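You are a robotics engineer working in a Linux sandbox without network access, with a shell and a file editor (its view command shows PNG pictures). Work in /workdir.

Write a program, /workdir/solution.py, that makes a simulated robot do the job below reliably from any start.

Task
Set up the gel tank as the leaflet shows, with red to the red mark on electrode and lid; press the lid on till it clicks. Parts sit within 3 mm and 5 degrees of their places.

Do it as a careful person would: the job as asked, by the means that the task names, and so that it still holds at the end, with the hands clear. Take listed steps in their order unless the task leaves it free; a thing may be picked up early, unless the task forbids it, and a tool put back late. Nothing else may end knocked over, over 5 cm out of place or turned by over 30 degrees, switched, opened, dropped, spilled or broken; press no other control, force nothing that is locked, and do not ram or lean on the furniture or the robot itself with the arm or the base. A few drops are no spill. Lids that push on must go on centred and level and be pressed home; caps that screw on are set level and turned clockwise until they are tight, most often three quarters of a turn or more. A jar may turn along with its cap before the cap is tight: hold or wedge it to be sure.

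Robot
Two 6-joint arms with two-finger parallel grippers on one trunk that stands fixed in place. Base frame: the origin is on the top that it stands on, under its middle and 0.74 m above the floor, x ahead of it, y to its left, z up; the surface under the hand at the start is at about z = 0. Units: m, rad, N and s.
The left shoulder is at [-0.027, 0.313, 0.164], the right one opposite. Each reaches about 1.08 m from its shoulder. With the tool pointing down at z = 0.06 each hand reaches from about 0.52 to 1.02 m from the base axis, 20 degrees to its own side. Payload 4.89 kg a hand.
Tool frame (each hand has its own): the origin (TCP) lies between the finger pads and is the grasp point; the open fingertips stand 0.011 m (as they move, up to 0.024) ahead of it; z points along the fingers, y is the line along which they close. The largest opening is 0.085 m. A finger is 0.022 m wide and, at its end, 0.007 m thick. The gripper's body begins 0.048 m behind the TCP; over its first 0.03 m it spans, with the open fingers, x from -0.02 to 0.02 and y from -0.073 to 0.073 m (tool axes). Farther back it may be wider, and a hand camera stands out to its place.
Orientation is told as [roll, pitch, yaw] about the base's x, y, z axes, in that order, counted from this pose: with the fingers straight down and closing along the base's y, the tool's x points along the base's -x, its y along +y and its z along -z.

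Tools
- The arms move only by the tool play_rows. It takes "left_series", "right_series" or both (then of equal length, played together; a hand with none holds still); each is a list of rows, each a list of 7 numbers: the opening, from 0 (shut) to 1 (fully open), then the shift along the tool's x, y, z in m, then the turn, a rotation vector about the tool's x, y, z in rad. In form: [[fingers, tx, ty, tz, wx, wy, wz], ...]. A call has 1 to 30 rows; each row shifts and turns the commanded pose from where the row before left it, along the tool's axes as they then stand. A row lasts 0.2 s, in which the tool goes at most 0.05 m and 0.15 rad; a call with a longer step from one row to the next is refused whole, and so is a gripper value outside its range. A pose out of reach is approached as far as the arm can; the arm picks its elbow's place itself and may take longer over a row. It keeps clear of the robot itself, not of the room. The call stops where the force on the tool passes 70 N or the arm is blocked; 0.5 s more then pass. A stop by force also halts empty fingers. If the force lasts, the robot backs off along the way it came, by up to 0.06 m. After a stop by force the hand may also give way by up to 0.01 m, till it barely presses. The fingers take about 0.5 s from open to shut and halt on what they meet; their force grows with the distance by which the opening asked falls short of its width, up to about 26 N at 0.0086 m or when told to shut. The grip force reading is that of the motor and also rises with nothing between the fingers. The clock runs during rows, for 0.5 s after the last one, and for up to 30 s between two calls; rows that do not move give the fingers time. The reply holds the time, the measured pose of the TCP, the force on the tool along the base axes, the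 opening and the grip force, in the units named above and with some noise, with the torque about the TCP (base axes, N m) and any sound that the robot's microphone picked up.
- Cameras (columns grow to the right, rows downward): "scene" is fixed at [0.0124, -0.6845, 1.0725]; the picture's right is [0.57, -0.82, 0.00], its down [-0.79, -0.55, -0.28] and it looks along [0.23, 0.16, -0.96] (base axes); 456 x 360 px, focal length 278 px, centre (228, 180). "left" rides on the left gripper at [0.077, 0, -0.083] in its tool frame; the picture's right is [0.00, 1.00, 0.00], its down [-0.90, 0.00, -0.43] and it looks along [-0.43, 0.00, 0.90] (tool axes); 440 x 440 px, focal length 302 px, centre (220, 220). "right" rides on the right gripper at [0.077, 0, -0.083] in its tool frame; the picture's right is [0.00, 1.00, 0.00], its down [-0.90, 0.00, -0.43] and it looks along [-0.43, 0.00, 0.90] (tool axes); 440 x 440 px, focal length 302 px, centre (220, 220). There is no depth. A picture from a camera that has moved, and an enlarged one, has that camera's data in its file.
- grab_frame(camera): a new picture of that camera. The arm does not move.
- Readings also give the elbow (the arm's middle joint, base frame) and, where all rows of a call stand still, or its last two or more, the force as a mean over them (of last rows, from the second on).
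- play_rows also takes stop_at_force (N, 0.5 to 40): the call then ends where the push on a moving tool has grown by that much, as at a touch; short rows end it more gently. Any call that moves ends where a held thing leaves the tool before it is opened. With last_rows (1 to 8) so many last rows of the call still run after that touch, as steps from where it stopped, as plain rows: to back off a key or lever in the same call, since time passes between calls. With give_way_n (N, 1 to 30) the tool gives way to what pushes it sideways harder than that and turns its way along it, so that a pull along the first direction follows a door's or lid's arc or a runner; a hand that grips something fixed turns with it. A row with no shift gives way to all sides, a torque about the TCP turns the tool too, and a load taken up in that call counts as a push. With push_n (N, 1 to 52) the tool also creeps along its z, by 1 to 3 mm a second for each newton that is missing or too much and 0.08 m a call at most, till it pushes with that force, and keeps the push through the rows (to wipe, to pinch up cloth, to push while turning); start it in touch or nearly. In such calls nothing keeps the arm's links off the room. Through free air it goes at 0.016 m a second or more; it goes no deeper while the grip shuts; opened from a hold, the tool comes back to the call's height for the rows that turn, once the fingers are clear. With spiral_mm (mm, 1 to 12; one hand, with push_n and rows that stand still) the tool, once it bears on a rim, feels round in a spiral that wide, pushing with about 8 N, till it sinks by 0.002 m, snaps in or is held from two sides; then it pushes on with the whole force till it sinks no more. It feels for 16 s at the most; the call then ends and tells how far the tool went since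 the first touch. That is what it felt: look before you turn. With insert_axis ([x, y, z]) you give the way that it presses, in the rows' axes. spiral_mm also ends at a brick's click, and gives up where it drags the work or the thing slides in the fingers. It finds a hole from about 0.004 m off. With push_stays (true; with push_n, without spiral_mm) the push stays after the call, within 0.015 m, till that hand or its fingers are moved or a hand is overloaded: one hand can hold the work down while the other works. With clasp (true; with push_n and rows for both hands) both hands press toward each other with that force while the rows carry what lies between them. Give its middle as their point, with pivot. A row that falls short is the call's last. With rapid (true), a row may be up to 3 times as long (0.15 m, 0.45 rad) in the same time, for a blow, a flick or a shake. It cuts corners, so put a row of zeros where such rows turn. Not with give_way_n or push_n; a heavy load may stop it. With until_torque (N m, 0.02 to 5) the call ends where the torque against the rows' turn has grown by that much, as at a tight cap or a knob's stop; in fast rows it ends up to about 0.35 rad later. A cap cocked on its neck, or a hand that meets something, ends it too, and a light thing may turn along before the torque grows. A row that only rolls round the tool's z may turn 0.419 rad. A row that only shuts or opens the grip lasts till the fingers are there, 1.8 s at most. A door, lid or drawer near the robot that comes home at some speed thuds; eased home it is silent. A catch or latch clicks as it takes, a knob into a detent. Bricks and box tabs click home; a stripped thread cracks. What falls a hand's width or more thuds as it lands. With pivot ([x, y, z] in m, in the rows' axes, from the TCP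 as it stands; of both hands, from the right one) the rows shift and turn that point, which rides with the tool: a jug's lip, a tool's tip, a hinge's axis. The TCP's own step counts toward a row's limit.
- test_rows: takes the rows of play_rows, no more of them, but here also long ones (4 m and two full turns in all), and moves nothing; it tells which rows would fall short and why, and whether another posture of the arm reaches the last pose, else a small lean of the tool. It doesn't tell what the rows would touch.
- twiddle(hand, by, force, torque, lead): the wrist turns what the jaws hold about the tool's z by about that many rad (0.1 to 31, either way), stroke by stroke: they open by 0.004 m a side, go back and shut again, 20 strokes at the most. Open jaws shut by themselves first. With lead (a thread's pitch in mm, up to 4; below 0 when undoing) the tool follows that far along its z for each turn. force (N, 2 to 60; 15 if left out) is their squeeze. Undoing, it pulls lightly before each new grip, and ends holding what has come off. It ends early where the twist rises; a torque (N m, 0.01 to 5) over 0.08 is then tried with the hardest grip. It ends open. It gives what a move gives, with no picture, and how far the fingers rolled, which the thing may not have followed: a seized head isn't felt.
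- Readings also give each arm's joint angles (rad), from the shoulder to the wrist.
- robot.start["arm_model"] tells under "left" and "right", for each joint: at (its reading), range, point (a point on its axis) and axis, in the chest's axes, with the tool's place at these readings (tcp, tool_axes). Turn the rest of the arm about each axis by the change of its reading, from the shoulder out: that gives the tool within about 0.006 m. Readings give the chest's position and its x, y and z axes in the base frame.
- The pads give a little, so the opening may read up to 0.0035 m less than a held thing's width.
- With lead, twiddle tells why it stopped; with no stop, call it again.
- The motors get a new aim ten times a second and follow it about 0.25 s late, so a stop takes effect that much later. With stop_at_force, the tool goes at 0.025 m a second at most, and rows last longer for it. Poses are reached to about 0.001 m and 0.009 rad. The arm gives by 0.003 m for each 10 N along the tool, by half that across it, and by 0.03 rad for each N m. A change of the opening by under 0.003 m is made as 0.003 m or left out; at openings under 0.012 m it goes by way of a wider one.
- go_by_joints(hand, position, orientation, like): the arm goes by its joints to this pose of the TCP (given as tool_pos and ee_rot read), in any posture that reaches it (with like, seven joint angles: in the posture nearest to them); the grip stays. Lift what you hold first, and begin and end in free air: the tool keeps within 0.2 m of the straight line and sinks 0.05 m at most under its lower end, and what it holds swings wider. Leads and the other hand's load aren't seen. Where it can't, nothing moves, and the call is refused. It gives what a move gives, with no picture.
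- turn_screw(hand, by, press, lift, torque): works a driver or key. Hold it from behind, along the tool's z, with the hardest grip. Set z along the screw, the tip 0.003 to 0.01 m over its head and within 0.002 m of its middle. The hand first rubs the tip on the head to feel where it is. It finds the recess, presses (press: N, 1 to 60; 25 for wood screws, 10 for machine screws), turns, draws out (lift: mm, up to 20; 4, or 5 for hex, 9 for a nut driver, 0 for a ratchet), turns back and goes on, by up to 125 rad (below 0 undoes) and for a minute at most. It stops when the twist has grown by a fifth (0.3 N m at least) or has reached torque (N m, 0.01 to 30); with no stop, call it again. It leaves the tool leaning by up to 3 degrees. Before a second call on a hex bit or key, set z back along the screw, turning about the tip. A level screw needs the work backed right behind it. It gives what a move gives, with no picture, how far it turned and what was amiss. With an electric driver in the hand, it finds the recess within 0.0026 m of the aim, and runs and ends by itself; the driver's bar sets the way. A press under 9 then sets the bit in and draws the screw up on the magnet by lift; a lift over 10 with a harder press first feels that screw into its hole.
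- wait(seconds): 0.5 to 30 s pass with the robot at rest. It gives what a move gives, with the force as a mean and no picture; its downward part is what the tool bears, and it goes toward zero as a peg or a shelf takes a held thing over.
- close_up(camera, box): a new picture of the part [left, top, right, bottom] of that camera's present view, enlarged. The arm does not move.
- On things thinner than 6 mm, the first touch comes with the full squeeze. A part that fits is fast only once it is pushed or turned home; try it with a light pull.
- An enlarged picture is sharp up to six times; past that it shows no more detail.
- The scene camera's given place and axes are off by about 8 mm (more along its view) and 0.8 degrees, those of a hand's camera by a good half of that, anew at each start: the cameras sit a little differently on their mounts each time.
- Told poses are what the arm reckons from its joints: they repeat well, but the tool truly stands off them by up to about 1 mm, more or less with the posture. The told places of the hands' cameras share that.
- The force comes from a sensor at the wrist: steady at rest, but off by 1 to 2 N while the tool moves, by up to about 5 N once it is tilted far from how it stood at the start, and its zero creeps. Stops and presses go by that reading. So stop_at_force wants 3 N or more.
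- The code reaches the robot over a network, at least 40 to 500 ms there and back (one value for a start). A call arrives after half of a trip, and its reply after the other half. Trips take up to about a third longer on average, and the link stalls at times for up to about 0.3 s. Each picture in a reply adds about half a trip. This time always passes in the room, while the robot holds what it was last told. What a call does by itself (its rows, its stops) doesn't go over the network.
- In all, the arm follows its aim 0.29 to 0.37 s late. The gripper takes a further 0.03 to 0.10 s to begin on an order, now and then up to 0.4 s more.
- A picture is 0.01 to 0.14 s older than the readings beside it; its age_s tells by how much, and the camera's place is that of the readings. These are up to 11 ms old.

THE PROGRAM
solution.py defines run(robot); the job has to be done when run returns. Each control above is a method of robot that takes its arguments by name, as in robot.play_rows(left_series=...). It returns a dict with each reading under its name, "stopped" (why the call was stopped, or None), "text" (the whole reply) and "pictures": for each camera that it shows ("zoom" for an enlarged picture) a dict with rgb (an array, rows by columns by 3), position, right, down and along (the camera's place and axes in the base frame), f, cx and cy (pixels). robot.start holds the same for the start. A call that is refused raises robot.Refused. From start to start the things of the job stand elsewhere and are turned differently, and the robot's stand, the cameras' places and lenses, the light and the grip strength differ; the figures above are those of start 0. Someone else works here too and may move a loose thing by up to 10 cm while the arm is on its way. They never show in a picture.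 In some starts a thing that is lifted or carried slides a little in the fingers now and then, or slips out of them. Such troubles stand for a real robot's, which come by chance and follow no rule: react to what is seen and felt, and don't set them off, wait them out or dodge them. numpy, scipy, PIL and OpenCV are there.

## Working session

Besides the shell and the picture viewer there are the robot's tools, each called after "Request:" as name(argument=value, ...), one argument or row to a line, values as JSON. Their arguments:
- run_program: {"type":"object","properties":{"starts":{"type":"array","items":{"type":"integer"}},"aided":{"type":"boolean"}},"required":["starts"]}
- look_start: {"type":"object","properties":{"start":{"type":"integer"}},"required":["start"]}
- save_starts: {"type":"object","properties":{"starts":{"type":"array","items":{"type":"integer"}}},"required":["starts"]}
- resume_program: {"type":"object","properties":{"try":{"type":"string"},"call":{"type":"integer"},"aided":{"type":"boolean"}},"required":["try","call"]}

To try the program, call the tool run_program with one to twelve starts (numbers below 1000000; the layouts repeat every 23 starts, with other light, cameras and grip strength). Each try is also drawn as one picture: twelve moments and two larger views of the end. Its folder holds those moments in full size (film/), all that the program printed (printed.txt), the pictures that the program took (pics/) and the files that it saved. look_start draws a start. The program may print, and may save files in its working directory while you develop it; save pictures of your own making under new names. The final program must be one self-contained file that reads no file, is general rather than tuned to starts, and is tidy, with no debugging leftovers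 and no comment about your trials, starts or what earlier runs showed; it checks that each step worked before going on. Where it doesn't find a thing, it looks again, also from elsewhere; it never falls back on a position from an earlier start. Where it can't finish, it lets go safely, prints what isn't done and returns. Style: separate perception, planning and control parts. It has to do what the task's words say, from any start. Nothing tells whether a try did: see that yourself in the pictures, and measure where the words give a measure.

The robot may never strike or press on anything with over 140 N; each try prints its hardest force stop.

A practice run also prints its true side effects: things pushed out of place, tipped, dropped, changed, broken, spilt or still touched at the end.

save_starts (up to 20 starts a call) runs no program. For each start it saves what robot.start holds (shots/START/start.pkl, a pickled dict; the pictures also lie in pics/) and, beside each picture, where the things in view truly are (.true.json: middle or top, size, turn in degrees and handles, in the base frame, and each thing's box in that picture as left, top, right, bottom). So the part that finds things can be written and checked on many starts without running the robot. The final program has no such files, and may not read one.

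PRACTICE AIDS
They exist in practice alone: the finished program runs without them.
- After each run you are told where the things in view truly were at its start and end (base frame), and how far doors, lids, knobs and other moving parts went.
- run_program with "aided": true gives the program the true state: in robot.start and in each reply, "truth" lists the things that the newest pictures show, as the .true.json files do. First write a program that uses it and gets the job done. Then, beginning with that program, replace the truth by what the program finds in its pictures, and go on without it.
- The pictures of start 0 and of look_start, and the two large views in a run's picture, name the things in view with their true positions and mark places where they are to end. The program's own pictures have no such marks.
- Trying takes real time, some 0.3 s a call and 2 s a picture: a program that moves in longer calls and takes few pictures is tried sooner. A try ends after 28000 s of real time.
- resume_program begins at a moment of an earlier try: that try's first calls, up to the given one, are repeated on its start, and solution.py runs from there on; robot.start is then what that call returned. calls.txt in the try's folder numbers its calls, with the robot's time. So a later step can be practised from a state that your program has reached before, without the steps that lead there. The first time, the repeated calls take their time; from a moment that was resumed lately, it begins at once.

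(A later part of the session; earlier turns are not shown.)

```bash
cd /workdir && cat src/40_arm.py src/50_hand.py
```

```text
# ---------------------------------------------------------------------------
# Planning: the arms and what they must keep clear of
# ---------------------------------------------------------------------------

DOWN = np.diag([-1.0, 1.0, -1.0])       # tool axes with the fingers straight down
UPPER_ARM, FOREARM, WRIST, OFFSET, TOOL = 0.425, 0.392, 0.100, 0.134, 0.242


def beads(start, end, radius, count):
    """A capsule as a row of spheres (x, y, z, radius)."""
    return np.c_[np.linspace(start, end, count), np.full(count, radius)]


PALM = np.vstack([beads((0, 0, -0.26), (0, 0, -0.085), 0.041, 7),
                  beads((0.045, 0, -0.110), (0.080, 0, -0.100), 0.028, 2)])


def hand_beads(gap):
    """Spheres round the gripper and its camera, in the tool's frame."""
    links = [beads((0, s * (gap / 2 + 0.012), -0.025), (0, s * (gap / 4 + 0.031), -0.075), 0.020, 3)
             for s in SIDES]
    tips = [beads((x, s * (gap / 2 + 0.005), -0.005), (x, s * (gap / 2 + 0.004), finger_reach(gap) - 0.005),
                  0.005, 2) for s in SIDES for x in (-0.006, 0.006)]
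    return np.vstack([PALM] + links + tips)


def finger_beads(gap, inset=0.0):
    """A finer model of the gripper for tight places; inset takes a layer off its pads."""
    half, tip = gap / 2 / MM, finger_reach(gap) / MM
    pad = itertools.product(np.linspace(-11, 11, 5), (half + inset / MM, half + 7), (tip, tip - 9, tip - 18))
    link = [(x, y, z) for x in (-13, 0, 13)
            for y, z in ((half + 14, tip - 16), (half + 21, tip - 38), (half / 2 + 50, -58))]
    points = np.array([*pad, *link]) * MM
    return np.vstack([np.c_[points * (1, s, 1), np.zeros(len(points))] for s in SIDES] + [PALM[4:]])


def placed(spheres, frames):
    """Spheres that ride with each of the frames, as (centres, radii)."""
    frames = np.reshape(frames, (-1, 4, 4))
    return frames[:, None, :3, 3] + spheres[:, :3] @ frames[:, :3, :3].transpose(0, 2, 1), spheres[:, 3]


class Arm:
    """Kinematics of one arm; a posture is its six joint angles."""

    def __init__(self, hand, start):
        model = start["arm_model"][hand]
        self.hand = hand
        self.side = 1.0 if hand == "right" else -1.0
        self.shoulder = np.array(start["chest position"]) + model["point"][0]
        self.low, self.high = np.delete(np.array(model["range"]), 2, axis=0).T

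    def _links(self, q):
        """Heading of the arm's plane; elbow, wrist and tool in that plane's axes."""
        heading = rot(2, self.side * q[:, 0])
        pitch = rot(1, q[:, 1] + q[:, 2] - q[:, 3])
        elbow = UPPER_ARM * rot(1, q[:, 1])[:, :, 2]
        wrist = elbow + FOREARM * rot(1, q[:, 1] + q[:, 2])[:, :, 2]
        axes = (pitch @ rot(0, -self.side * (q[:, 4] - np.pi / 2))
                @ rot(2, -self.side * q[:, 5]) @ DOWN)
        tcp = wrist + (0, self.side * OFFSET, 0) + WRIST * pitch[:, :, 0] + TOOL * axes[:, :, 2]
        return heading, elbow, wrist, pitch[:, :, 0], tcp, axes

    def tools(self, q):
        """Tool frames of a list of postures."""
        heading, _, _, _, tcp, axes = self._links(np.atleast_2d(q))
        m = np.tile(np.eye(4), (len(tcp), 1, 1))
        m[:, :3, :3] = heading @ axes
        m[:, :3, 3] = self.shoulder + np.einsum("nij,nj->ni", heading, tcp)
        return m

    def postures(self, tools):
        """Postures for a list of tool frames; NaN where out of reach."""
        tools = np.array(tools).reshape(-1, 4, 4)
        w = tools[:, :3, 3] - TOOL * tools[:, :3, 2] - self.shoulder
        radius = np.hypot(w[:, 0], w[:, 1])
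        with np.errstate(invalid="ignore", divide="ignore"):
            heading = wrap(np.arctan2(w[:, 1], w[:, 0]) - np.arcsin(self.side * OFFSET / radius))
            m = rot(2, -heading) @ tools[:, :3, :3] @ DOWN
            pitch = np.arctan2(m[:, 0, 2], m[:, 2, 2])
            roll = -np.arcsin(np.clip(m[:, 1, 2], -1, 1))
            spin = np.arctan2(m[:, 1, 0], m[:, 1, 1])
            r = np.sqrt(radius ** 2 - OFFSET ** 2) - WRIST * np.cos(pitch)
            z = w[:, 2] + WRIST * np.sin(pitch)
            elbow = np.arccos((r * r + z * z - UPPER_ARM ** 2 - FOREARM ** 2)
                              / (2 * UPPER_ARM * FOREARM))
            lift = np.arctan2(r, z) - np.arctan2(FOREARM * np.sin(elbow),
                                                 UPPER_ARM + FOREARM * np.cos(elbow))
        return np.c_[self.side * heading, lift, elbow, lift + elbow - pitch,
                     np.pi / 2 - self.side * roll, -self.side * spin]

    def slack(self, q):
        """Angle left to the nearest joint limit or straight wrist; -1 out of reach."""
        room = np.minimum(q - self.low, self.high - q).min(axis=1)
        room = np.minimum(room, np.pi / 2 - 0.3 - np.abs(q[:, 4] - np.pi / 2))
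        return np.nan_to_num(room, nan=-1.0)

    def body(self, q, gap):
        """Spheres round the arm in each posture, by link."""
        hand = hand_beads(gap)
        heading, elbow, wrist, out, tcp, axes = self._links(np.atleast_2d(q))
        zero, side = np.zeros_like(elbow), np.array([0.0, self.side, 0.0])

        def capsule(start, end, radius, count):
            t = np.linspace(0, 1, count)[:, None]
            return start[:, None] * (1 - t) + end[:, None] * t, np.full(count, radius)

        links = {
            "foot": [capsule(zero - (0, 0, 0.11), zero + (0, 0, 0.025), 0.064, 5),
                     capsule(zero - (0, 0, 0.16), zero - (0, 0, 0.14), 0.078, 2),
                     capsule(zero + 0.05 * side, zero + 0.165 * side, 0.064, 4),
                     capsule(zero + 0.13 * side, zero + 0.14 * side, 0.083, 2)],
            "upper": [capsule(0.1 * elbow + 0.138 * side, 0.92 * elbow + 0.138 * side, 0.059, 11),
                      capsule(elbow + 0.02 * side, elbow + 0.147 * side, 0.059, 4)],
            "fore": [capsule(0.9 * elbow + 0.1 * wrist + 0.007 * side,
                             0.07 * elbow + 0.93 * wrist + 0.007 * side, 0.042, 11)],
            "wrist": [capsule(wrist - 0.013 * side, wrist + 0.127 * side, 0.042, 5),
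                      capsule(wrist + OFFSET * side - 0.02 * out,
                              wrist + OFFSET * side + 0.07 * out, 0.042, 3)],
            "hand": [(tcp[:, None] + hand[:, :3] @ axes.transpose(0, 2, 1), hand[:, 3])],
        }
        return {name: (self.shoulder + np.concatenate([c for c, _ in rows], axis=1)
                       @ heading.transpose(0, 2, 1), np.concatenate([r for _, r in rows]))
                for name, rows in links.items()}


def join(*groups):
    return np.concatenate([c for c, _ in groups], axis=1), np.concatenate([r for _, r in groups])


def gap_between(a, b):
    """Least distance between two groups of spheres, for each posture."""
    square = ((a[0] ** 2).sum(-1)[:, :, None] + (b[0] ** 2).sum(-1)[:, None, :]
              - 2 * a[0] @ b[0].transpose(0, 2, 1))
    return (np.sqrt(np.maximum(square, 0)) - a[1][:, None] - b[1]).min(axis=(1, 2))


def gap_to_bench(group):
    return (group[0][..., 2] - group[1]).min(axis=1)


def gap_to_boxes(group, pose, boxes):
    """Least distance to boxes given in a frame, for each posture."""
    centres, least = carry(inverse(pose), group[0]).astype(np.float32), np.inf
    for middle, half in np.float32(boxes):
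        outside = np.maximum(np.abs(centres - middle) - half, 0)
        least = np.minimum(least, np.einsum("nmi,nmi->nm", outside, outside))
    return (np.sqrt(least) - group[1]).min(axis=1)


def gap_to_leaflet(group, pose):
    """Distance to the leaflet's stand, a prism with a sloping front."""
    p = carry(inverse(pose), group[0])
    front, back, top = np.array(LEAFLET_SIDE) * MM
    nearest, inside = np.inf, True
    for a, b in ((front, top), (top, back)):
        d, along = p[..., 1:] - a, b - a
        t = np.clip(d @ along / (along @ along), 0, 1)
        nearest = np.minimum(nearest, np.linalg.norm(d - t[..., None] * along, axis=-1))
        inside = inside & (d @ (-along[1], along[0]) < 0)
    across = np.abs(p[..., 0]) - LEAFLET_WIDTH * MM / 2
    section = np.where(inside, -nearest, nearest)
    distance = (np.hypot(np.maximum(section, 0), np.maximum(across, 0))
                + np.minimum(np.maximum(section, across), 0))
    return (distance - group[1]).min(axis=1)


# ---------------------------------------------------------------------------
# Control
# ---------------------------------------------------------------------------

class Hand:
    """Drives one arm, and keeps track of the pose that it was last told."""

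    def __init__(self, robot, name):
        self.robot, self.name, self.readings = robot, name, robot.start
        self.arm = Arm(name, robot.start)
        self.aim, self.opening, self.sounds = self.pose, self.gap, []
        shot = robot.start["pictures"][name]
        self.camera = inverse(self.pose) @ camera_frame(shot)
        self.lens = shot["f"], np.array([shot["cx"], shot["cy"]])
        self.field = shot["cx"] / shot["f"]

    def read(self, key):
        return np.array(self.readings[f"{self.name}_{key}"])

    @property
    def pose(self):
        return frame(self.read("tool_pos"), Rotation.from_euler("xyz", self.read("ee_rot")).as_matrix() @ DOWN)

    @property
    def posture(self):
        return np.delete(self.read("joint angles"), 2)

    @property
    def gap(self):
        return float(self.read("finger_gap"))

    @property
    def force(self):
        return self.read("ft_force")

    def take_in(self, reply):
        """Keeps a reply's readings; returns why its call ended early, or None."""
        self.readings = reply
        if reply.get("heard"):
            self.sounds.append(str(reply["heard"]))
        return reply["stopped"] or ("out of reach" if "out of reach" in reply["text"] else None)

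    def play(self, tools, **options):
        """Goes through the tool frames, one a row; returns why it stopped short, or None."""
        for first in range(0, len(tools), 30):
            batch = [self.aim] + list(tools[first:first + 30])
            steps = [inverse(a) @ b for a, b in zip(batch[:-1], batch[1:])]
            rows = [[min(self.opening / FULL_OPENING, 1.0), *step[:3, 3].tolist(),
                     *turn_vector(step[:3, :3]).tolist()] for step in steps]
            stopped = self.take_in(self.robot.play_rows(**{self.name + "_series": rows}, **options))
            self.follow_up(batch, stopped)
            if stopped:
                return stopped
        return None

    def follow_up(self, batch, stopped):
        """Works out where the aim now lies, from the rows and the measured pose."""
        pose, aim = self.pose, batch[-1]
        if stopped:
            line = [m for a, b in zip(batch[:-1], batch[1:]) for m in [a] + between(a, b, 0.0003, 0.004)]
            aim = min(line, key=lambda m: np.dot(apart(m, pose), (1.0, 0.1)))
        distance, angle = apart(aim, pose)
        pressing = np.linalg.norm(self.force) > 6.0
        self.aim = pose if not pressing and (distance > 0.003 or angle > 0.025) else aim

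    def line(self, goal, step=0.02, **options):
        return self.play(between(self.aim, goal, step, 0.1), **options)

    def follow(self, tools):
        frames = [self.aim]
        for tool in tools:
            frames += between(frames[-1], tool, 0.048, 0.145)
        return self.play(frames[1:])

    def true_up(self):
        """Takes out what the hand, in free air, stands off its aim."""
        goal, self.aim = self.aim, self.pose
        distance, angle = apart(goal, self.aim)
        return self.line(goal) if distance > 0.0003 or angle > 0.004 else None

    def set_opening(self, opening):
        self.opening = opening
        return self.play([self.aim] * 2)

    def wait(self, seconds=0.5):
        return self.take_in(self.robot.wait(seconds=seconds))

    def shoot(self, points=None):
        """A picture from the hand's camera; with points, an enlarged one of where they lie."""
        focal, centre = self.lens
        if points is not None:
            local = carry(inverse(self.pose @ self.camera), points)
            pixels = (centre + focal * local[:, :2] / np.maximum(local[:, 2:], 0.02)).clip(0, 2 * centre)
            half = max(np.ptp(pixels, axis=0).max() / 2 + 25, 75)
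            if half < 0.85 * centre.min():
                middle = ((pixels.min(axis=0) + pixels.max(axis=0)) / 2).clip(half, 2 * centre - half)
                box = np.r_[middle - half, middle + half].round().astype(int).tolist()
                return self.robot.close_up(camera=self.name, box=box)["pictures"]["zoom"]
        return self.robot.grab_frame(camera=self.name)["pictures"][self.name]
```

```bash
cd /workdir && cat src/45_planner.py
```

```text
# ---------------------------------------------------------------------------
# Planning: grasps, paths and viewpoints
# ---------------------------------------------------------------------------

MAST = placed(np.vstack([beads((-0.01, 0, 0.05), (-0.16, 0, 0.80), 0.06, 13),
                         beads((0, -0.02, 0.08), (0, 0.02, 0.08), 0.09, 2),
                         beads((-0.16, 0, 0.85), (-0.08, 0, 1.0), 0.12, 3)]), np.eye(4))
FULL_OPENING = 0.085
UNSEEN_HEIGHT = 0.29    # nothing on the bench is taller
TRAVEL_HEIGHT = 0.09    # the hand and its load keep over this where they can
ROOMY = 0.035           # more clearance than this earns nothing
TIGHT = 0.005           # less clearance than this rules a pose out
FINGER_ROOM = 0.0018    # what the fingers keep from the things beside a part
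STANDOFF = 0.05         # the hand comes to a part, and leaves it, along its fingers from this far
LIFT = 0.05
BEST_MERIT = 0.073


@cache
def load_beads(shape):
    """Spheres that fill a part, in its own frame."""
    middle, half = shape.bounds
    radius = np.clip(half.min(), 0.008, 0.014)
    inner = np.maximum(half - 0.8 * radius, 0)
    grid = np.array(list(itertools.product(*(np.linspace(-h, h, int(np.ceil(h / 0.013)) + 1) for h in inner))))
    filled = gap_to_boxes((middle + grid[:, None], 0.0), np.eye(4), shape.solids) < 0.8 * radius
    return np.c_[middle + grid, np.full(len(grid), radius)][filled]


def backed_off(tool, distance=STANDOFF):
    return tool @ frame((0.0, 0.0, -distance))


def fingers_free(tools, pinch, pose, boxes, inset=0.0):
    """Which tool frames keep the fingers, open and shut on the part, off the boxes."""
    spheres = np.vstack([finger_beads(pinch.opening), finger_beads(pinch.width, inset)])
    return gap_to_boxes(placed(spheres, tools), pose, boxes) > FINGER_ROOM


@dataclass
class Grasps:
    """All ways of closing the fingers on one piece of a part."""
    frames: np.ndarray      # the tool in the part's frame
    families: np.ndarray    # alike but for their depth
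    firmness: np.ndarray    # 0 to 1, by the area that the pads bear on
    levers: np.ndarray      # from the middle of that area to the part's middle


@cache
def grasps_on(shape, pinch):
    middle, half = pinch.piece
    closing, found = np.eye(3)[pinch.axis], []
    pad = np.array(list(itertools.product(np.arange(-10, 11, 2), [0], -np.arange(0.5, 37, 1)))) * MM
    for angle, side in itertools.product(np.radians(np.arange(0, 360, 7.5)), np.arange(-40, 41, 5) * MM):
        along = rot(pinch.axis, angle) @ np.roll(closing, 1)
        axes = np.c_[np.cross(closing, along), closing, along]
        extent = np.abs(along) @ half
        tips = side * axes[:, 0] + np.arange(-extent, extent + 0.01, 1.5 * MM)[:, None] * along
        points = tips[:, None] + pad @ axes.T
        bearing = (np.abs(points) < half).all(axis=2)
        areas = 2.0 * bearing.sum(axis=1)
        for i in np.flatnonzero((areas >= 20) & ~bearing[:, pad[:, 2] < -0.026].any(axis=1)):
            found.append((frame(middle + tips[i] - finger_reach(pinch.width) * along, axes), angle * 1e3 + side,
                          np.sqrt(min(areas[i] / 420, 1)) - 1e-5 * areas[i],
                          shape.bounds[0] - middle - points[i, bearing[i]].mean(axis=0)))
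    columns = [np.array(column) for column in zip(*found)]
    free = fingers_free(columns[0], pinch, np.eye(4), shape.solids, 2.5 * MM)
    return Grasps(*(column[free] for column in columns))


@dataclass
class Move:
    """One way to take a part and set it down."""
    pinch: Pinch
    grasp: np.ndarray       # the tool in the part's frame
    goal: np.ndarray        # the part's frame when it is let go
    merit: float


def looking_at(target, distance, axes, camera):
    """The tool frame with these axes whose camera has the target in its picture's middle."""
    camera = frame(axes=axes) @ camera
    return frame(target - distance * camera[:3, 2] - camera[:3, 3], axes)


class Planner:
    """Plans for the working hand among the things whose places are known."""

    def __init__(self, hand, idle, places):
        self.hand, self.idle, self.arm, self.places = hand, idle, hand.arm, places
        self.barred = []        # tool frames that turned out not to work
        self.random = np.random.default_rng(0)

    def idle_body(self):
        return join(*self.idle.arm.body(self.idle.posture, self.idle.gap).values())

    def clearance(self, q, gap, load=None, close=False):
        """Free space round the arm in each posture; -1 where the joints can't take it.

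        The load is given as spheres in the base frame. With close, the fingers and
        the load are not held off the bench and the job's small things.
        """
        q = np.atleast_2d(q)
        result = np.full(len(q), -1.0)
        valid = self.arm.slack(q) > 0.04
        if not valid.any():
            return result
        body = self.arm.body(q[valid], gap)
        end = body["hand"]
        if load is not None:
            end = join(end, (np.broadcast_to(load[0], (len(q),) + load[0].shape[1:])[valid], load[1]))
        outer = join(end, body["wrist"], body["fore"])
        moving = join(outer, body["upper"])
        bulky = outer[1] > (0.025 if close else 0.0)
        gaps = [gap_between(join(end, body["wrist"]), body["foot"]), gap_between(end, body["upper"]),
                gap_between((end[0][:, 4:], end[1][4:]), body["fore"]), gap_between(moving, MAST),
                gap_between(moving, self.idle_body()) - 0.015, gap_to_bench((outer[0][:, bulky], outer[1][bulky]))]
        if "leaflet" in self.places:
            gaps.append(gap_to_leaflet(moving, self.places["leaflet"]))
        else:
            gaps.append(gap_to_bench(outer) - UNSEEN_HEIGHT + ROOMY)
        if not close:
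            gaps += [gap_to_boxes(end, pose, [SHAPES[thing].bounds])
                     for thing, pose in self.places.items() if thing != "leaflet"]
        result[valid] = np.min(gaps, axis=0)
        return result

    def room(self, tools, gap, load=None, close=False):
        return self.clearance(self.arm.postures(tools), gap, load, close)

    def path(self, goal, load=None):
        """Tool frames that lead to the goal clear of everything, or None.

        The load is given as spheres in the tool's frame.
        """
        arm, gap, start = self.arm, self.hand.opening, self.hand.posture
        end = arm.postures(goal)[0]
        if not np.isfinite(end).all():
            return None
        riding = hand_beads(gap) if load is None else np.vstack([hand_beads(gap), load])

        def room(q):
            return self.clearance(q, gap, None if load is None else placed(load, arm.tools(q)))

        def sweep(stops):
            return np.vstack([np.linspace(a, b, int(np.abs(b - a).max() / 0.035) + 2)[1:]
                              for a, b in zip(stops[:-1], stops[1:])])

        def cost(stops):
            q = sweep(stops)
            tools = arm.tools(q)
            spots = np.vstack([self.hand.aim[:3, 3], tools[:, :3, 3]])
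            strides = np.linalg.norm(np.diff(spots, axis=0), axis=1)
            due = np.minimum(ends[0] + 0.2 * np.linalg.norm(spots[1:] - spots[0], axis=1),
                             ends[1] + 0.2 * np.linalg.norm(spots[1:] - spots[-1], axis=1))
            free = room(q)
            if (free < np.minimum(due - 0.003, TIGHT)).any():
                return np.inf
            short = max(np.max(np.minimum(due, ROOMY) - free) - 0.003, 0)
            low = np.maximum(TRAVEL_HEIGHT - gap_to_bench(placed(riding, tools)), 0) @ strides
            return 60 * short + 80 * low + 0.004 * len(q) + strides.sum()

        def lifted(q, height):
            """The posture with the hand raised, and nearer to the shoulder if need be."""
            tool = raised(arm.tools(q)[0], height)
            inward = unit((arm.shoulder - tool[:3, 3]) * (1, 1, 0))
            options = arm.postures([frame(inward * d) @ tool for d in np.arange(0, 0.3, 0.02)])
            return options[np.argmax(arm.slack(options) > 0.05)]

        def routes():
            yield [start, end]
            for height in (0.04, 0.1, 0.2, 0.32):
                for a, b in ((height, 0), (0, height), (height, height)):
                    yield [start, lifted(start, a), lifted(end, b), end]
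            for _ in range(250):
                a, b = (lifted(q, self.random.choice((0, 0.03, 0.08, 0.15, 0.25))) for q in (start, end))
                via = a + (b - a) * self.random.uniform(0.1, 0.9)
                yield [start, a, via + self.random.normal(0, (0.3, 0.3, 0.4, 0.3, 0.1, 0.4)), b, end]

        ends = room(np.array([start, end]))
        if ends[1] < -0.004:
            return None
        best, least = None, np.inf
        for count, stops in enumerate(routes()):
            value = cost(stops) if np.isfinite(stops).all() else np.inf
            if value < least:
                best, least = stops, value
            if least < (0.25 if count < 12 else 1.5 + count / 40):
                break
        if best is None:
            return None
        tools, kept = arm.tools(sweep(best)), [self.hand.aim]
        for tool, following in zip(tools[:-1], tools[1:]):
            distance, angle = apart(kept[-1], following)
            if distance > 0.045 or angle > 0.14:
                kept.append(tool)
        return kept[1:] + [goal]

    def headroom(self, thing, goal):
        """How far over a goal the part has to be to pass over all that stands near it."""
        hull = carry(goal, SHAPES[thing].hull)
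        tops = [carry(pose, SHAPES[other].hull)[:, 2].max() for other, pose in self.places.items()
                if other not in (thing, "leaflet")
                and gap_to_boxes((hull[None], 0.0), pose, [SHAPES[other].bounds])[0] < 0.03]
        return max(max(tops, default=0.0) + 0.02 - hull[:, 2].min(), 0.035)

    def fitting(self, thing, pinch, tools):
        """Which tool frames come from above and leave room for the fingers."""
        free = tools[:, 2, 2] < -0.5
        tips = np.vstack([finger_beads(gap) for gap in (pinch.opening, pinch.width)])
        free[free] = gap_to_bench(placed(tips, tools[free])) > 0.9 * MM
        for other, pose in self.places.items():
            if other not in (thing, "leaflet") and free.any():
                spots = (tools[free][None, :, :3, 3], 0.0)
                boxes = [box for box in SHAPES[other].solids if gap_to_boxes(spots, pose, [box])[0] < 0.1]
                if boxes:
                    free[free] = fingers_free(tools[free], pinch, pose, boxes)
        return free

    def room_at(self, thing, pinch, grasps, pose, height):
        """The arm's least clearance while it takes or leaves a part at a pose, for each grasp."""
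        tools = pose @ grasps
        rooms = [self.room(tools, pinch.opening, close=True), self.room(backed_off(tools), pinch.opening, close=True)]
        for rise in (0.5 * height, height):
            load = placed(load_beads(SHAPES[thing]), raised(pose, rise))
            rooms.append(self.room(raised(tools, rise), pinch.width, load, close=True) + 0.003)
        for barred in self.barred:
            like = ((np.linalg.norm(tools[:, :3, 3] - barred[:3, 3], axis=1) < 0.012)
                    & (np.einsum("nij,ij->n", tools[:, :3, :3], barred[:3, :3]) > 2.95))
            rooms.append(np.where(like, -1.0, 1.0))
        return np.min(rooms, axis=0)

    def best_move(self, thing, pose, goals, memo=None):
        """The best way to bring a part from a pose to one of the goals in one go, or None."""
        shape, best, memo = SHAPES[thing], None, {} if memo is None else memo

        def fits(pinch, place):
            key = pinch, place.tobytes()
            if key not in memo:
                memo[key] = self.fitting(thing, pinch, place @ grasps_on(shape, pinch).frames)
            return memo[key]

        for pinch, goal in itertools.product(shape.pinches, goals):
            if best and best.merit > BEST_MERIT - pinch.penalty:
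                continue
            options = grasps_on(shape, pinch)
            merits = 0.02 * options.firmness - pinch.penalty
            for place in (pose, goal):
                tilt = np.arccos(np.clip(-options.frames[:, :3, 2] @ place[2, :3], -1, 1))
                merits = merits - 0.012 * tilt - 0.12 * np.linalg.norm(options.levers @ place[:2, :3].T, axis=1)
            order = np.argsort(-merits)
            order = order[(fits(pinch, pose) & fits(pinch, goal))[order]]
            order = order[np.sort(np.unique(options.families[order], return_index=True)[1])][:90]
            if not len(order):
                continue
            grasps = np.concatenate([options.frames[order], options.frames[order] @ HALF_TURN])
            merits, room = np.tile(merits[order], 2), self.room_at(thing, pinch, grasps, pose, LIFT)
            able = room > TIGHT
            if able.any():
                there = self.room_at(thing, pinch, grasps[able], goal, self.headroom(thing, goal))
                room[able] = np.minimum(room[able], there)
            first, second = self.arm.postures(pose @ grasps), self.arm.postures(goal @ grasps)
            merits += (np.minimum(room, ROOMY)
                       + 0.06 * np.minimum(np.minimum(self.arm.slack(first), self.arm.slack(second)), 0.3)
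                       - 0.0006 * np.abs(first - second).max(axis=1)
                       - 0.0003 * np.abs(first - self.hand.posture).max(axis=1))
            i = np.argmax(np.where(room > TIGHT, merits, -np.inf))
            if room[i] > TIGHT and (best is None or merits[i] > best.merit):
                best = Move(pinch, grasps[i], goal, merits[i])
        return best

    def move_to_seat(self, thing, pose, memo=None):
        """The best move into the part's seat; it lets go a little over it if it must."""
        seats = SHAPES[thing].alike(seat_of(thing, self.places["tank"]))
        for drop in (0.0, 0.004, 0.008):
            move = self.best_move(thing, pose, [raised(seat, drop) for seat in seats], memo)
            if move:
                move.merit -= 2 * drop
                return move
        return None

    def stopovers(self, thing, near, bare):
        """Poses in which a part can be put down on the bare bench, the nearer ones first."""
        shape, found = SHAPES[thing], []
        rim = np.array([(x, y, 0) for x in np.linspace(-1, 1, 9) for y in np.linspace(-1, 1, 5)])
        for _ in range(1500):
            attitude = turned(2, self.random.uniform(-np.pi, np.pi)) @ shape.rests[self.random.integers(len(shape.rests))]
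            hull = carry(attitude, shape.hull)
            spot = near[:2] + self.random.normal(0, self.random.choice((0.03, 0.12, 0.25)), 2)
            pose = frame((*spot - hull[:, :2].mean(axis=0), self.places["tank"][2, 3] - hull[:, 2].min())) @ attitude
            heading = turned(2, np.arctan2(-attitude[0, 1], attitude[1, 1]))
            half = np.ptp(carry(inverse(heading), hull), axis=0) / 2 + 0.025
            footprint = (*spot, 0.0) + carry(heading, rim * half)
            if 0.27 < np.linalg.norm(spot - self.arm.shoulder[:2]) < 0.8 and bare(footprint).all() and all(
                    gap_to_boxes((footprint[None], 0.0), place, [SHAPES[other].bounds])[0] > 0.005
                    for other, place in self.places.items() if other != thing):
                found.append(pose)
        found = found[:60]
        return sorted(found, key=lambda pose: np.linalg.norm(pose[:2, 3] - near[:2]))

    def move_to_stopover(self, thing, pose, bare):
        """The best move to a place on the bench from which the seat is better reached."""
        best, least, memo = None, -np.inf, {}
        for stop in self.stopovers(thing, pose[:3, 3], bare):
            first = self.best_move(thing, pose, SHAPES[thing].alike(stop), memo)
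            if first and first.merit > least:
                second = self.move_to_seat(thing, first.goal, memo)
                merit = min(first.merit, second.merit) if second else first.merit - 1
                if merit > least:
                    best, least = first, merit
            if least > 0.045:
                break
        return best

    def can_leave(self, thing, pinch, grasp, goal):
        """Whether a part, as it is now held, can be let go at the goal."""
        return (self.fitting(thing, pinch, raised(goal @ grasp, 0.002)[None])[0]
                and self.room_at(thing, pinch, grasp[None], goal, self.headroom(thing, goal))[0] > 0)

    def sight(self, tools, points):
        """Which points the hand's camera sees from each tool frame, with the fingers open."""
        tools = np.reshape(tools, (-1, 4, 4))
        cameras = tools @ self.hand.camera
        rays = points[None] - cameras[:, None, :3, 3]
        local = rays @ cameras[:, :3, :3]
        u, v = (local[..., i] / np.maximum(local[..., 2], 1e-3) for i in (0, 1))
        seen = (np.maximum(np.abs(u), np.abs(v)) < 0.92 * self.hand.field) & (
            (v < 0.1) | (np.abs(u) < np.minimum(0.28, 0.55 - 0.7 * v)))
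        body = self.arm.body(self.arm.postures(tools), FULL_OPENING)
        length, rays = np.linalg.norm(rays, axis=-1), unit(rays)
        for centres, radii in (body["foot"], body["upper"], self.idle_body(), MAST):
            towards = centres - cameras[:, None, :3, 3]
            along = rays @ towards.transpose(0, 2, 1)
            near = (towards ** 2).sum(-1)[:, None] - along ** 2 < radii ** 2
            seen &= ~(near & (along > 0) & (along < length[..., None])).any(axis=2)
        if "leaflet" in self.places:
            for t in np.linspace(0.3, 0.95, 8):
                spots = cameras[:, None, :3, 3] + rays * (length * t)[..., None]
                gaps = gap_to_leaflet((spots.reshape(-1, 1, 3), 0.0), self.places["leaflet"])
                seen &= gaps.reshape(seen.shape) > 0.003
        return seen

    def viewpoints(self, points, distance, axes, taken=(), load=None):
        """Tool frames that show the points, best if turned like the axes and away from views taken."""
        target, heading = points.mean(axis=0), yaw_of(axes @ DOWN)
        like = looking_at(target, distance, axes, self.hand.camera)
        tools = np.array([like] + [
            looking_at(target, distance * far, rot(2, heading + yaw) @ rot(1, pitch) @ rot(0, roll) @ DOWN,
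                       self.hand.camera)
            for yaw, pitch, roll, far in itertools.product(
                np.radians(np.arange(0, 360, 30)), (0.45, 0.2, 0.0, -0.2), (0.0, 0.3, -0.3), (1.0, 1.35))])
        room = self.room(tools, self.hand.opening, None if load is None else placed(load, tools))
        able = (room > 2 * TIGHT) & (gap_to_bench(placed(hand_beads(FULL_OPENING), tools)) > TRAVEL_HEIGHT)
        tools, room = tools[able], room[able]
        if not len(tools):
            return []
        cost = (np.array([0.1 * angle + 0.5 * far for far, angle in (apart(like, tool) for tool in tools)])
                + 1.5 * (1 - self.sight(tools, points).mean(axis=1))
                + 8 * (ROOMY - np.minimum(room, ROOMY))
                + 0.5 * (0.25 - np.minimum(self.arm.slack(self.arm.postures(tools)), 0.25)))
        rays = unit((tools @ self.hand.camera)[:, :3, 3] - target)
        for spot in taken:
            cost += 1.2 * np.maximum(0.6 - np.linalg.norm(rays - unit(spot - target), axis=1), 0)
        return list(tools[np.argsort(cost)[:6]])

    def lookouts(self, cells, weights, taken):
        """High tool frames, those that show most of the weighted cells from above first."""
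        arm = self.arm
        tools = np.array([
            frame(arm.shoulder * (1, 1, 0) + rot(2, heading) @ (reach, arm.side * OFFSET, 0.43),
                  rot(2, heading + spin) @ rot(1, pitch) @ DOWN)
            for heading, reach, spin, pitch in itertools.product(
                np.radians(np.arange(-125, 126, 25)), (0.30, 0.45, 0.60), (0.0, 1.4, -1.4, 2.8, -2.8), (0.45, 0.2))])
        tools = tools[self.room(tools, FULL_OPENING) > ROOMY]
        if not len(tools):
            return []
        cameras = (tools @ self.hand.camera)[:, :3, 3]
        steep = unit(cameras[:, None] - cells[None])[..., 2]
        gain = (self.sight(tools, cells) * np.clip((steep - 0.72) / 0.12, 0, 1)) @ weights
        gain /= 1 + 0.06 * np.abs(arm.postures(tools) - self.hand.posture).max(axis=1)
        for spot in taken:
            gain *= np.clip(np.linalg.norm(cameras - spot, axis=1) / 0.12, 0.1, 1)
        return list(tools[np.argsort(-gain)[:6]])
```

```bash
cd /workdir && cat dev/env.py dev/t7.py dev/p3.py dev/p8.py dev/build.sh dev/showlog.py dev/mont.py; ls runs runs/011*; cat dev/aided1.py
```

```text
import sys,time,pickle,glob;sys.path.insert(0,'/workdir/dev')
from logs import *
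from mont import mont
for f in sorted(glob.glob('/workdir/src/*.py')):
    if int(f.split('/')[-1][:2])<=UPTO: exec(compile(open(f).read(),f,'exec'))
np.set_printoptions(precision=2,suppress=True,linewidth=220)
NAMES={'gel tank':'tank','gel carrier':'carrier','black electrode plate':'black electrode','red electrode plate':'red electrode','purple well comb':'purple comb','yellow well comb':'yellow comb','green well comb':'green comb','safety lid':'lid','gel tank leaflet':'leaflet'}
ST0=pickle.load(open('/workdir/shots/0/start.pkl','rb'));ARMS={h:Arm(h,ST0) for h in('left','right')}
def toolof(r,h): return frame(r[h+'_tool_pos'],Rotation.from_euler('xyz',r[h+'_ee_rot']).as_matrix()@DOWN)
def picture(e,eye):
    r=e['readings'];h=e['cam'];o='left' if h=='right' else 'right'
    b=ARMS[h].body(np.delete(r[h+'_joint angles'],2),.085);c=ARMS[o].body(np.delete(r[o+'_joint angles'],2),.085)
    B=join(b['foot'],b['upper'],*c.values())
    return Picture(e['pic'],eye,toolof(r,h),r[h+'_finger_gap'],(B[0][0],B[1]))
def draw(p,things,outl=None,scale=1):
    im=p.rgb[...,::-1].copy();im[p.blind]=im[p.blind]//2+np.uint8([60,0,0])
    im=cv2.resize(im,None,fx=scale,fy=scale,interpolation=cv2.INTER_CUBIC)
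    for t,pose in things.items():
        o=trace(p,SHAPES[t],pose,{k:v for k,v in things.items() if k!=t},.001)
        if o is None: continue
        v,m=agreement(o.steps,o.weights,1.5*o.blur)
        for q,w in zip(o.pixels,v):
            cv2.circle(im,tuple((((q+.5)*scale-.5)*16).round().astype(int)),12,(0,255,0) if w>.5 else (0,255,255) if w>.2 else (0,0,255),-1,cv2.LINE_AA,4)
    return im
def err(a,b,sym=False):
    d=inverse(b)@a;y=np.degrees(yaw_of(d))
    if sym: y=(y+90)%180-90
    return np.r_[d[:3,3]*1e3,y]
UPTO=50;exec(open('/workdir/dev/env.py').read())
import json
def truth(i):
    th={}
    for k in (i,i+23,i+46,i+69):
      for c in ('scene','left','right'):
        try: T=json.load(open(f'/workdir/shots/{k}/pics/000_{c}.true.json'))['things']
        except: continue
        seen=set()
        for t in T:
            n=t['name']
            if n in seen: n+='2'
            seen.add(n); th.setdefault(n,t)
    return th
class R: pass
def world(i):
    r=R();r.start=pickle.load(open(f'/workdir/shots/{i}/start.pkl','rb'));th=truth(i%23);places={}
    for n,t in th.items():
        k={**NAMES,'casting gate':'first gate','casting gate2':'second gate'}.get(n)
        if k: places[k]=flat_frame(*t['centre'][:2],np.radians(t['yaw']),t['foot_top_z'][0])
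    if 'leaflet' in places: places['leaflet']=places['leaflet']@frame((0,-.0965,0))
    else: places['leaflet']=flat_frame(3,0)
    places['plate rack']=places['red electrode']@frame((-.021,0,-.004))
    places['comb rack']=places['purple comb']@frame((0,0,-.006))
    main='left' if places['tank'][1,3]>0 else 'right';h=Hand(r,main);idle=Hand(r,'left' if main=='right' else 'right')
    a=idle.arm;T=idle.pose
    if np.abs(a.postures(T)[0]-idle.posture).max()<.05:
        hd=rot(2,a.side*idle.posture[0]);T[:3,3]=a.shoulder*(1,1,0)+hd@(.3,a.side*OFFSET,.48);q=a.postures(T)[0]
        idle.readings=dict(idle.readings);idle.readings[idle.name+'_joint angles']=np.insert(q,2,0)
    return h,idle,places
def put(h,T):
    h.readings=dict(h.readings);h.readings[h.name+'_joint angles']=np.insert(h.arm.postures(T)[0],2,0);h.aim=T
if __name__=='__main__':
  for i in eval(sys.argv[1]):
    h,idle,places=world(i);pl=Planner(h,idle,places);out=[];t0=time.time()
    for thing in SEATS:
        if thing not in places: out.append('?'+thing);continue
        for k in range(3):
            pose=places[thing];m=pl.move_to_seat(thing,pose);via=''
            if not m: m=pl.move_to_stopover(thing,pose,lambda p:np.linalg.norm(p[:,:2]-pose[:2,3],axis=1)<.3);via='VIA'
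            if not m: out.append(thing+':NONE');break
            pk=pose@m.grasp;h.opening=m.pinch.opening;p1=pl.path(backed_off(pk));put(h,raised(pk,LIFT));del places[thing];h.opening=m.pinch.width
            ld=load_beads(SHAPES[thing]).copy();ld[:,:3]=carry(inverse(m.grasp),ld[:,:3])
            p2=pl.path(raised(m.goal@m.grasp,pl.headroom(thing,m.goal)),ld);places[thing]=m.goal;put(h,backed_off(m.goal@m.grasp))
            tip=carry(m.grasp,(0,0,finger_reach(m.pinch.width)))*1e3;pi=SHAPES[thing].pinches.index(m.pinch)
            out.append('%s%s%s:%.0f/t%.0f/o%.0f/z%.0f%s%s'%(via,thing[:2],'' if pi==0 else '#%d'%pi,m.merit*1e3,np.degrees(np.arccos(-pk[2,2])),np.hypot(*tip[:2]),tip[2],'' if p1 else ' NOPATH1','' if p2 else ' NOPATH2'))
            if not via: break
    print(i,'%.0fs'%(time.time()-t0),' '.join(out),flush=True)
UPTO=45;exec(open('/workdir/dev/env.py').read())
from collections import defaultdict
def groups(thing,items,spread,key):
    G=defaultdict(list);E=SHAPES[thing].edges
    for p,guess,others in items:
        s=fit(thing,guess,[p],spread,others)
        if s.support<.3: continue
        o=s.outlines[0];o=trace(p,SHAPES[thing],s.pose,others,.002)
        v,m=agreement(o.steps,o.weights,3*o.blur);mm=m/np.linalg.norm(o.moves,axis=1)*1e3
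        idx=np.linalg.norm(o.points[:,None]-E[:,:3],axis=2).argmin(1)
        view=unit(carry(inverse(s.pose),p.camera[:3,3])-o.points)
        f=np.array([(E[idx,3:6]*view).sum(1),(E[idx,6:9]*view).sum(1)]);rim=f.min(0)<.02
        obl=np.abs(f).min(0)
        for i,a,b,c,d in zip(idx,v,mm,rim,obl):
            G[(key(E[i]),('rim%d'%(d>.25)) if c else 'crease')].append((a,b))
    for k in sorted(G):
        a=np.array(G[k]);ok=a[:,0]>.25
        if len(a)>30: print(k,len(a),'vote %.2f'%a[:,0].mean(),'res %.2f +- %.2f'%((np.median(a[ok,1]),a[ok,1].std()) if ok.any() else (9,9)))
def key(e):
    n=np.abs(e[3:6])+np.abs(e[6:9]);p=np.abs(e[:3])*1e3
    if n[:2].min()>.01 and n[:2].max()<1.9 and not np.allclose(n,(1,1,0)): return CHANNELS[int(e[9])]+' round z%.0f'%(p[2] if n[2]>.5 else -1)
    return CHANNELS[int(e[9])]+' '+' '.join('%s%.1f'%(c,p[i]) for i,c in enumerate('xyz') if n[i]>.5)
def setup(r):
    L=load(r);eye=Eye();eye.whites,eye.mount,tank=pickle.load(open(f'/workdir/dev/cal_{r}.pkl','rb'));eye.slack=.001
    return L,eye,tank
if __name__=='__main__':
    items=[]
    for r in RUNS:
        L,eye,tank=setup(r)
        for e in L:
            if e['tag'] in sys.argv[1:]: items.append((picture(e,eye),tank,{}))
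    groups('tank',items,(.002,.002,.002,.003,.003,.005),key)
UPTO=45;exec(open('/workdir/dev/p3.py').read().split("if __name__")[0])
R=defaultdict(list)
for r in RUNS:
    L,eye,tank=setup(r);T0=[e for e in L if e['tag']=='calib'][0]['places'];sh=frame((tank-T0['tank'])[:3,3])
    tags={e['tag']:e for e in L}
    for thing in SEATS:
        if 'hoverz '+thing not in tags: continue
        e=tags['lookz '+thing];T={k:sh@v for k,v in e['places'].items()};O={k:v for k,v in T.items() if k!=thing}
        s=fit(thing,T[thing],[picture(e,eye)],flat(.002,.02),O)
        g=picture(tags['gripped '+thing],eye);inh=inverse(g.tool)@s.pose
        P=[picture(tags[k+thing],eye) for k in('hover ','hoverz ')];guess=P[0].tool@inh
        O={k:sh@v for k,v in tags['hover '+thing]['places'].items()};O['tank']=tank
        sp=(.001,.0007,.005,.006,.02,.006) if thing in('carrier','lid') else (.0007,.001,.005,.02,.006,.006)
        h=fit(thing,guess,P[:1] if thing in('carrier','lid') else P,sp,O,guess[:3,:3])
        d=inverse(guess)@h.pose;mid=SHAPES[thing].bounds[0]
        tr=[t for t in tags['hover '+thing]['truth'] if NAMES.get(t['name'],'gate') in thing and np.linalg.norm(t['centre']-carry(guess,mid))<.03]
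        tz=(tr[0]['centre'][2]-carry(guess,mid)[2])*1e3 if tr else np.nan
        k=fit('tank',tank,P[:1],flat(.001,.005),{**{k:v for k,v in O.items() if k!='tank'},thing:h.pose})
        ctr=(inverse(P[0].tool)@h.pose@frame(mid))[1,3]*1e3
        R[thing].append(np.r_[h.support,h.count,(carry(d,mid)-mid)*1e3,np.degrees(turn_vector(d[:3,:3])),tz,ctr,k.support,k.count,err(k.pose,tank)])
for k,v in R.items():
    v=np.array(v);v[:,4]-=v[:,8];print(k,'sup cnt dx dy dz-tz rx ry rz tz ctr | tank sup cnt dx dy dz yaw');print(np.nanmean(v,0));print(np.nanstd(v,0),'minsup',v[:,0].min().round(2),v[:,10].min().round(2))
    if k in sys.argv[1:]: print(v)
#!/bin/bash
cd /workdir; cat src/00_head.py src/10_geometry.py src/20_parts.py src/40_arm.py src/45_planner.py src/50_hand.py dev/aided1.py > solution.py
import pickle,sys,cv2
from mont import mont
L=pickle.load(open(sys.argv[1],'rb'))
idx=eval(sys.argv[2]) if len(sys.argv)>2 else range(len(L))
ims=[]
for i in idx:
    im=L[i]['pic']['rgb'][...,::-1].copy();cv2.putText(im,f"{i} {L[i]['tag']}",(3,14),0,0.45,(0,0,255),1);ims.append(im)
mont(ims,int(sys.argv[3]) if len(sys.argv)>3 else 4,'dev/m.png',float(sys.argv[4]) if len(sys.argv)>4 else 1)
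import sys,cv2,numpy as np
def mont(files,cols,out,scale=1.0):
    ims=[cv2.imread(f) if isinstance(f,str) else f for f in files]
    ims=[cv2.resize(i,None,fx=scale,fy=scale,interpolation=cv2.INTER_CUBIC if scale>1 else cv2.INTER_AREA) for i in ims]
    h=max(i.shape[0] for i in ims);w=max(i.shape[1] for i in ims)
    rows=(len(ims)+cols-1)//cols
    M=np.zeros((rows*h,cols*w,3),np.uint8)
    for k,i in enumerate(ims):
        M[k//cols*h:k//cols*h+i.shape[0],k%cols*w:k%cols*w+i.shape[1]]=i
    cv2.imwrite(out,M)
if __name__=='__main__':
    mont(sys.argv[4:],int(sys.argv[2]),sys.argv[1],float(sys.argv[3]))
runs:
002_start1
004_start1
005_start1
006_start1
008_start1
009_start1
009_start6
010_start1
010_start6
011_start0
011_start10
011_start11
011_start12
011_start13
011_start2
011_start3
011_start4
011_start5
011_start7
011_start8
011_start9
012_start13

runs/011_start0:
calls.txt
film
film.png
log.pkl
pics
printed.txt
solution.py

runs/011_start10:
calls.txt
film
film.png
log.pkl
pics
printed.txt
solution.py

runs/011_start11:
calls.txt
film
film.png
log.pkl
pics
printed.txt
solution.py

runs/011_start12:
calls.txt
film
film.png
log.pkl
pics
printed.txt
solution.py

runs/011_start13:
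calls.txt
film
film.png
log.pkl
pics
printed.txt
solution.py

runs/011_start2:
calls.txt
film
film.png
log.pkl
pics
printed.txt
solution.py

runs/011_start3:
calls.txt
film
film.png
log.pkl
pics
printed.txt
solution.py

runs/011_start4:
calls.txt
film
film.png
log.pkl
pics
printed.txt
solution.py

runs/011_start5:
calls.txt
film
film.png
log.pkl
pics
printed.txt
solution.py

runs/011_start7:
calls.txt
film
film.png
log.pkl
pics
printed.txt
solution.py

runs/011_start8:
calls.txt
film
film.png
log.pkl
pics
printed.txt
solution.py

runs/011_start9:
calls.txt
film
film.png
log.pkl
pics
printed.txt
solution.py

import pickle,time,json
NAMES={'gel tank':'tank','gel carrier':'carrier','black electrode plate':'black electrode','red electrode plate':'red electrode','purple well comb':'purple comb','yellow well comb':'yellow comb','green well comb':'green comb','safety lid':'lid','gel tank leaflet':'leaflet'}
def run(robot):
    readings=dict(robot.start);hands={n:Hand(robot,n,readings) for n in('left','right')}
    places={};done=set();LOG=[];pl=Planner(hands,places)
    def absorb(truth):
        gates=[t for t in truth if t['name']=='casting gate']
        for t in truth:
            n=NAMES.get(t['name'])
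            if t['name']=='casting gate':
                if len(gates)==2 and 'second gate' not in places and 'first gate' not in done: n='first gate' if t is gates[0] else 'second gate'
                else: continue
            if n is None or n in done: continue
            m=flat_frame(*t['centre'][:2],np.radians(t['yaw']),t['foot_top_z'][0])
            if n=='leaflet': m=m@frame((0,-.0965,0))
            if n in places and apart(m,places[n])[0]>.003: print('MOVED',n,places[n][:3,3].round(3),m[:3,3],np.degrees(apart(m,places[n])[1]).round(),t['tilt'],readings['clock'],LOG[-1]['tag'])
            places[n]=m
        if 'plate rack' not in places and all(k in places for k in('red electrode','black electrode','first gate','second gate')):
            c=np.mean([places[k][:2,3] for k in('red electrode','black electrode','first gate','second gate')],axis=0)
            places['plate rack']=flat_frame(*c,yaw_of(places['red electrode']))
        if 'comb rack' not in places and 'purple comb' in places:
            places['comb rack']=flat_frame(*places['purple comb'][:2,3],yaw_of(places['purple comb']))
    def snap(tag,cam,box=None):
        o=robot.close_up(camera=cam,box=box) if box else robot.grab_frame(camera=cam)
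        P=o['pictures']['zoom' if box else cam]
        LOG.append(dict(tag=tag,cam=cam,pic=P,truth=o.get('truth'),readings={k:v for k,v in readings.items() if k not in('pictures','truth','text','arm_model')},places=dict(places)))
        absorb(o.get('truth',[]));return P
    def go(h,goal,load=None,ignore=()):
        t=time.time();p=pl.path(h.name,goal,h.gap,load,ignore)
        if p is None: print('NO PATH');return 'nopath'
        t=time.time()-t
        s=h.follow(p)
        d=apart(h.pose,goal)
        if s or d[0]>.002 or t>3: print('  go',len(p),'plan %.1fs'%t,np.round(d,4),s)
        return s
    try:
        S=robot.start['pictures']['scene'];focus=S['position']-S['along']*S['position'][2]/S['along'][2]
        main='left' if focus[1]>0 else 'right';h=hands[main];idle=hands['left' if main=='right' else 'right']
        for k in hands.values():
            if k.pose[2,3]<.38: k.line(raised(k.aim,.38-k.pose[2,3]),.04)
        for r in pl.rests(idle.name):
            if go(idle,r) is None: break
        g=np.stack(np.meshgrid(np.arange(-.05,1.1,.06),np.arange(-1.3,1.3,.06),[.03]),-1).reshape(-1,3)
        w=np.exp(-(np.linalg.norm((g-focus)[:,:2],axis=1)/.5)**4)*(np.linalg.norm((g-h.arm.shoulder)[:,:2],axis=1)<1.0)
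        g,w=g[w>.02],w[w>.02];used=[]
        for i in range(3):
            t=time.time();L=pl.lookouts(main,g,w,used);print('lookout',L[0][0],L[0][1][:3,3].round(2),'%.1fs'%(time.time()-t))
            for _,tool in L:
                if go(h,tool) is None: break
            w=w*np.where(pl.sight(main,tool,g)[0],.15,1);used.append((tool@HAND_CAMERA)[:3,3])
            snap('survey',main)
            if i!=1: snap('scene','scene')
            for b in ([0,0,240,240],[200,0,440,240],[100,200,340,440]): snap('surveyz',main,b)
        absorb(robot.start['truth'])
        print(sorted(places))
        tank=places['tank'];c=tank[:3,3]+(0,0,.02);pts=carry(tank,[(x,y,.02) for x in(-.12,0,.12) for y in(-.05,.05)])
        head=h.arm.side*h.arm.postures(frame(c+(0,0,.15),DOWN))[0,0]
        for dy,pitch in((-1.9,.1),(0,.3),(1.9,0)):
            like=looking_at(c,.26,rot(2,head+dy)@rot(1,pitch)@DOWN)
            for v in pl.viewpoints(main,c,pts,.26,like)[:4]:
                if go(h,v) is None: break
            snap('calib',main)
        for thing,(host,x,z) in SEATS.items():
            shape=SHAPES[thing];grip=shape.grip
            if thing not in places: print('UNKNOWN',thing);continue
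            def goals():
                g=places['tank']@frame((x,0,z));return [g] if shape.keyed else [g,half_turn(g)]
            for attempt in range(3):
                t=time.time();M=pl.moves(thing,goals(),[main])
                if not M: break
                m=M[0];pose=places[thing];pick=pose@m.grasp
                c=carry(pose,(0,0,grip.top*.8));mid,half=shape.bounds
                pts=carry(pose,[(a*half[0],b*half[1],grip.top*.8) for a in(-1,0,1) for b in(-1,1)])
                dist=.27 if thing=='lid' else .2
                for v in pl.viewpoints(main,c,pts,dist,looking_at(c,dist,pick[:3,:3]))[:4]:
                    if go(h,v) is None: break
                P=snap('look '+thing,main)
                if apart(pose,places[thing])[0]<.003: break
            if not M: print('NO MOVE',thing);continue
            print(thing,'tilt',np.degrees(np.arccos(-m.grasp[2,2])).round(),'lift',m.lift,'merit',round(m.merit,3),'t',readings['clock'])
            k=int(302*(np.hypot(*half[:2])+.025)/dist);snap('lookz '+thing,main,[220-k,220-k,220+k,220+k])
            pick=places[thing]@m.grasp
            h.opening=grip.opening
            go(h,raised(pick,.04),ignore=pl.neighbours(places[thing])|{thing})
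            s=h.line(pick,.01,stop_at_force=8)
            h.set_opening(0.0);print('  grip',h.gap,h.read('gripper_force'),h.force,s)
            snap('gripped '+thing,main)
            s=h.line(raised(h.aim,m.lift),.015);print('  lifted',h.gap,h.force,s)
            done.add(thing);near=pl.neighbours(places[thing]);del places[thing]
            load=load_beads(shape,inverse(m.grasp))
            def goal(): return min(goals(),key=lambda g:apart(g,m.goal)[1])
            if not s: s=go(h,raised(goal()@m.grasp,max(.095-z,shape.entry+HOVER)),load)
            if not s: s=h.line(raised(goal()@m.grasp,shape.entry+HOVER),.015)
            if s:
                print('LOST',thing,s[:60],readings.get('heard'),readings['clock'],h.pose[:3,3].round(3),'from',pick[:3,3].round(3));h.wait();h.opening=.06;h.line(raised(h.aim,.08),.03);snap('lost '+thing,main);snap('lost '+thing,'scene')
                print([(t['name'],t['centre'],t['yaw'],t['tilt']) for k in(-1,-2) for t in LOG[k]['truth'] if t['tilt']>2 or NAMES.get(t['name'])==thing]);continue
            snap('hover '+thing,main);snap('hoverz '+thing,main,[130,150,310,330])
            exp=h.pose@inverse(m.grasp);ec=carry(exp,shape.bounds[0])
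            for t in LOG[-2]['truth']:
                if NAMES.get(t['name'],'gate') in thing and np.linalg.norm(t['centre']-ec)<.03:
                    e=exp[:3,:3].T@(t['centre']-ec)
                    if np.abs(e).max()>.002 or t['tilt']>1: print('SLIDE',thing,(e*1e3).round(1),t['tilt'],h.gap)
            h.line(raised(goal()@m.grasp,shape.entry+HOVER))
            f0=h.force
            s=h.line(raised(goal()@m.grasp,-.003),.005,stop_at_force=10)
            print('  inserted',((inverse(goal())@h.pose@inverse(m.grasp))[:3,3]*1e3).round(1),h.force-f0,h.gap,s and s[:40])
            if thing=='lid':
                readings.pop('heard',None)
                for i in range(9):
                    s=h.line(raised(h.aim,-.003),.002);print('  press',((inverse(goal())@h.pose@inverse(m.grasp))[:3,3]*1e3).round(1),h.force-f0,h.gap,s,[(k,v) for k,v in readings.items() if 'sound' in k or 'heard' in k])
                    if 'heard' in readings or h.force[2]>50: break
                h.line(h.pose)
            h.set_opening(grip.opening)
            h.line(raised(h.aim,.07),.015)
            places[thing]=goal()
            snap('placed '+thing,main)
            print('  truth',[((carry(inverse(goal()),t['centre'])-shape.bounds[0]).round(4)*1e3,t['tilt']) for t in LOG[-1]['truth'] if np.linalg.norm(t['centre'][:2]-goal()[:2,3])<.02 and NAMES.get(t['name'],'gate') in thing])
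        h.line(raised(h.aim,.05),.03);snap('end',main)
    finally:
        pickle.dump(LOG,open('log.pkl','wb'))
```

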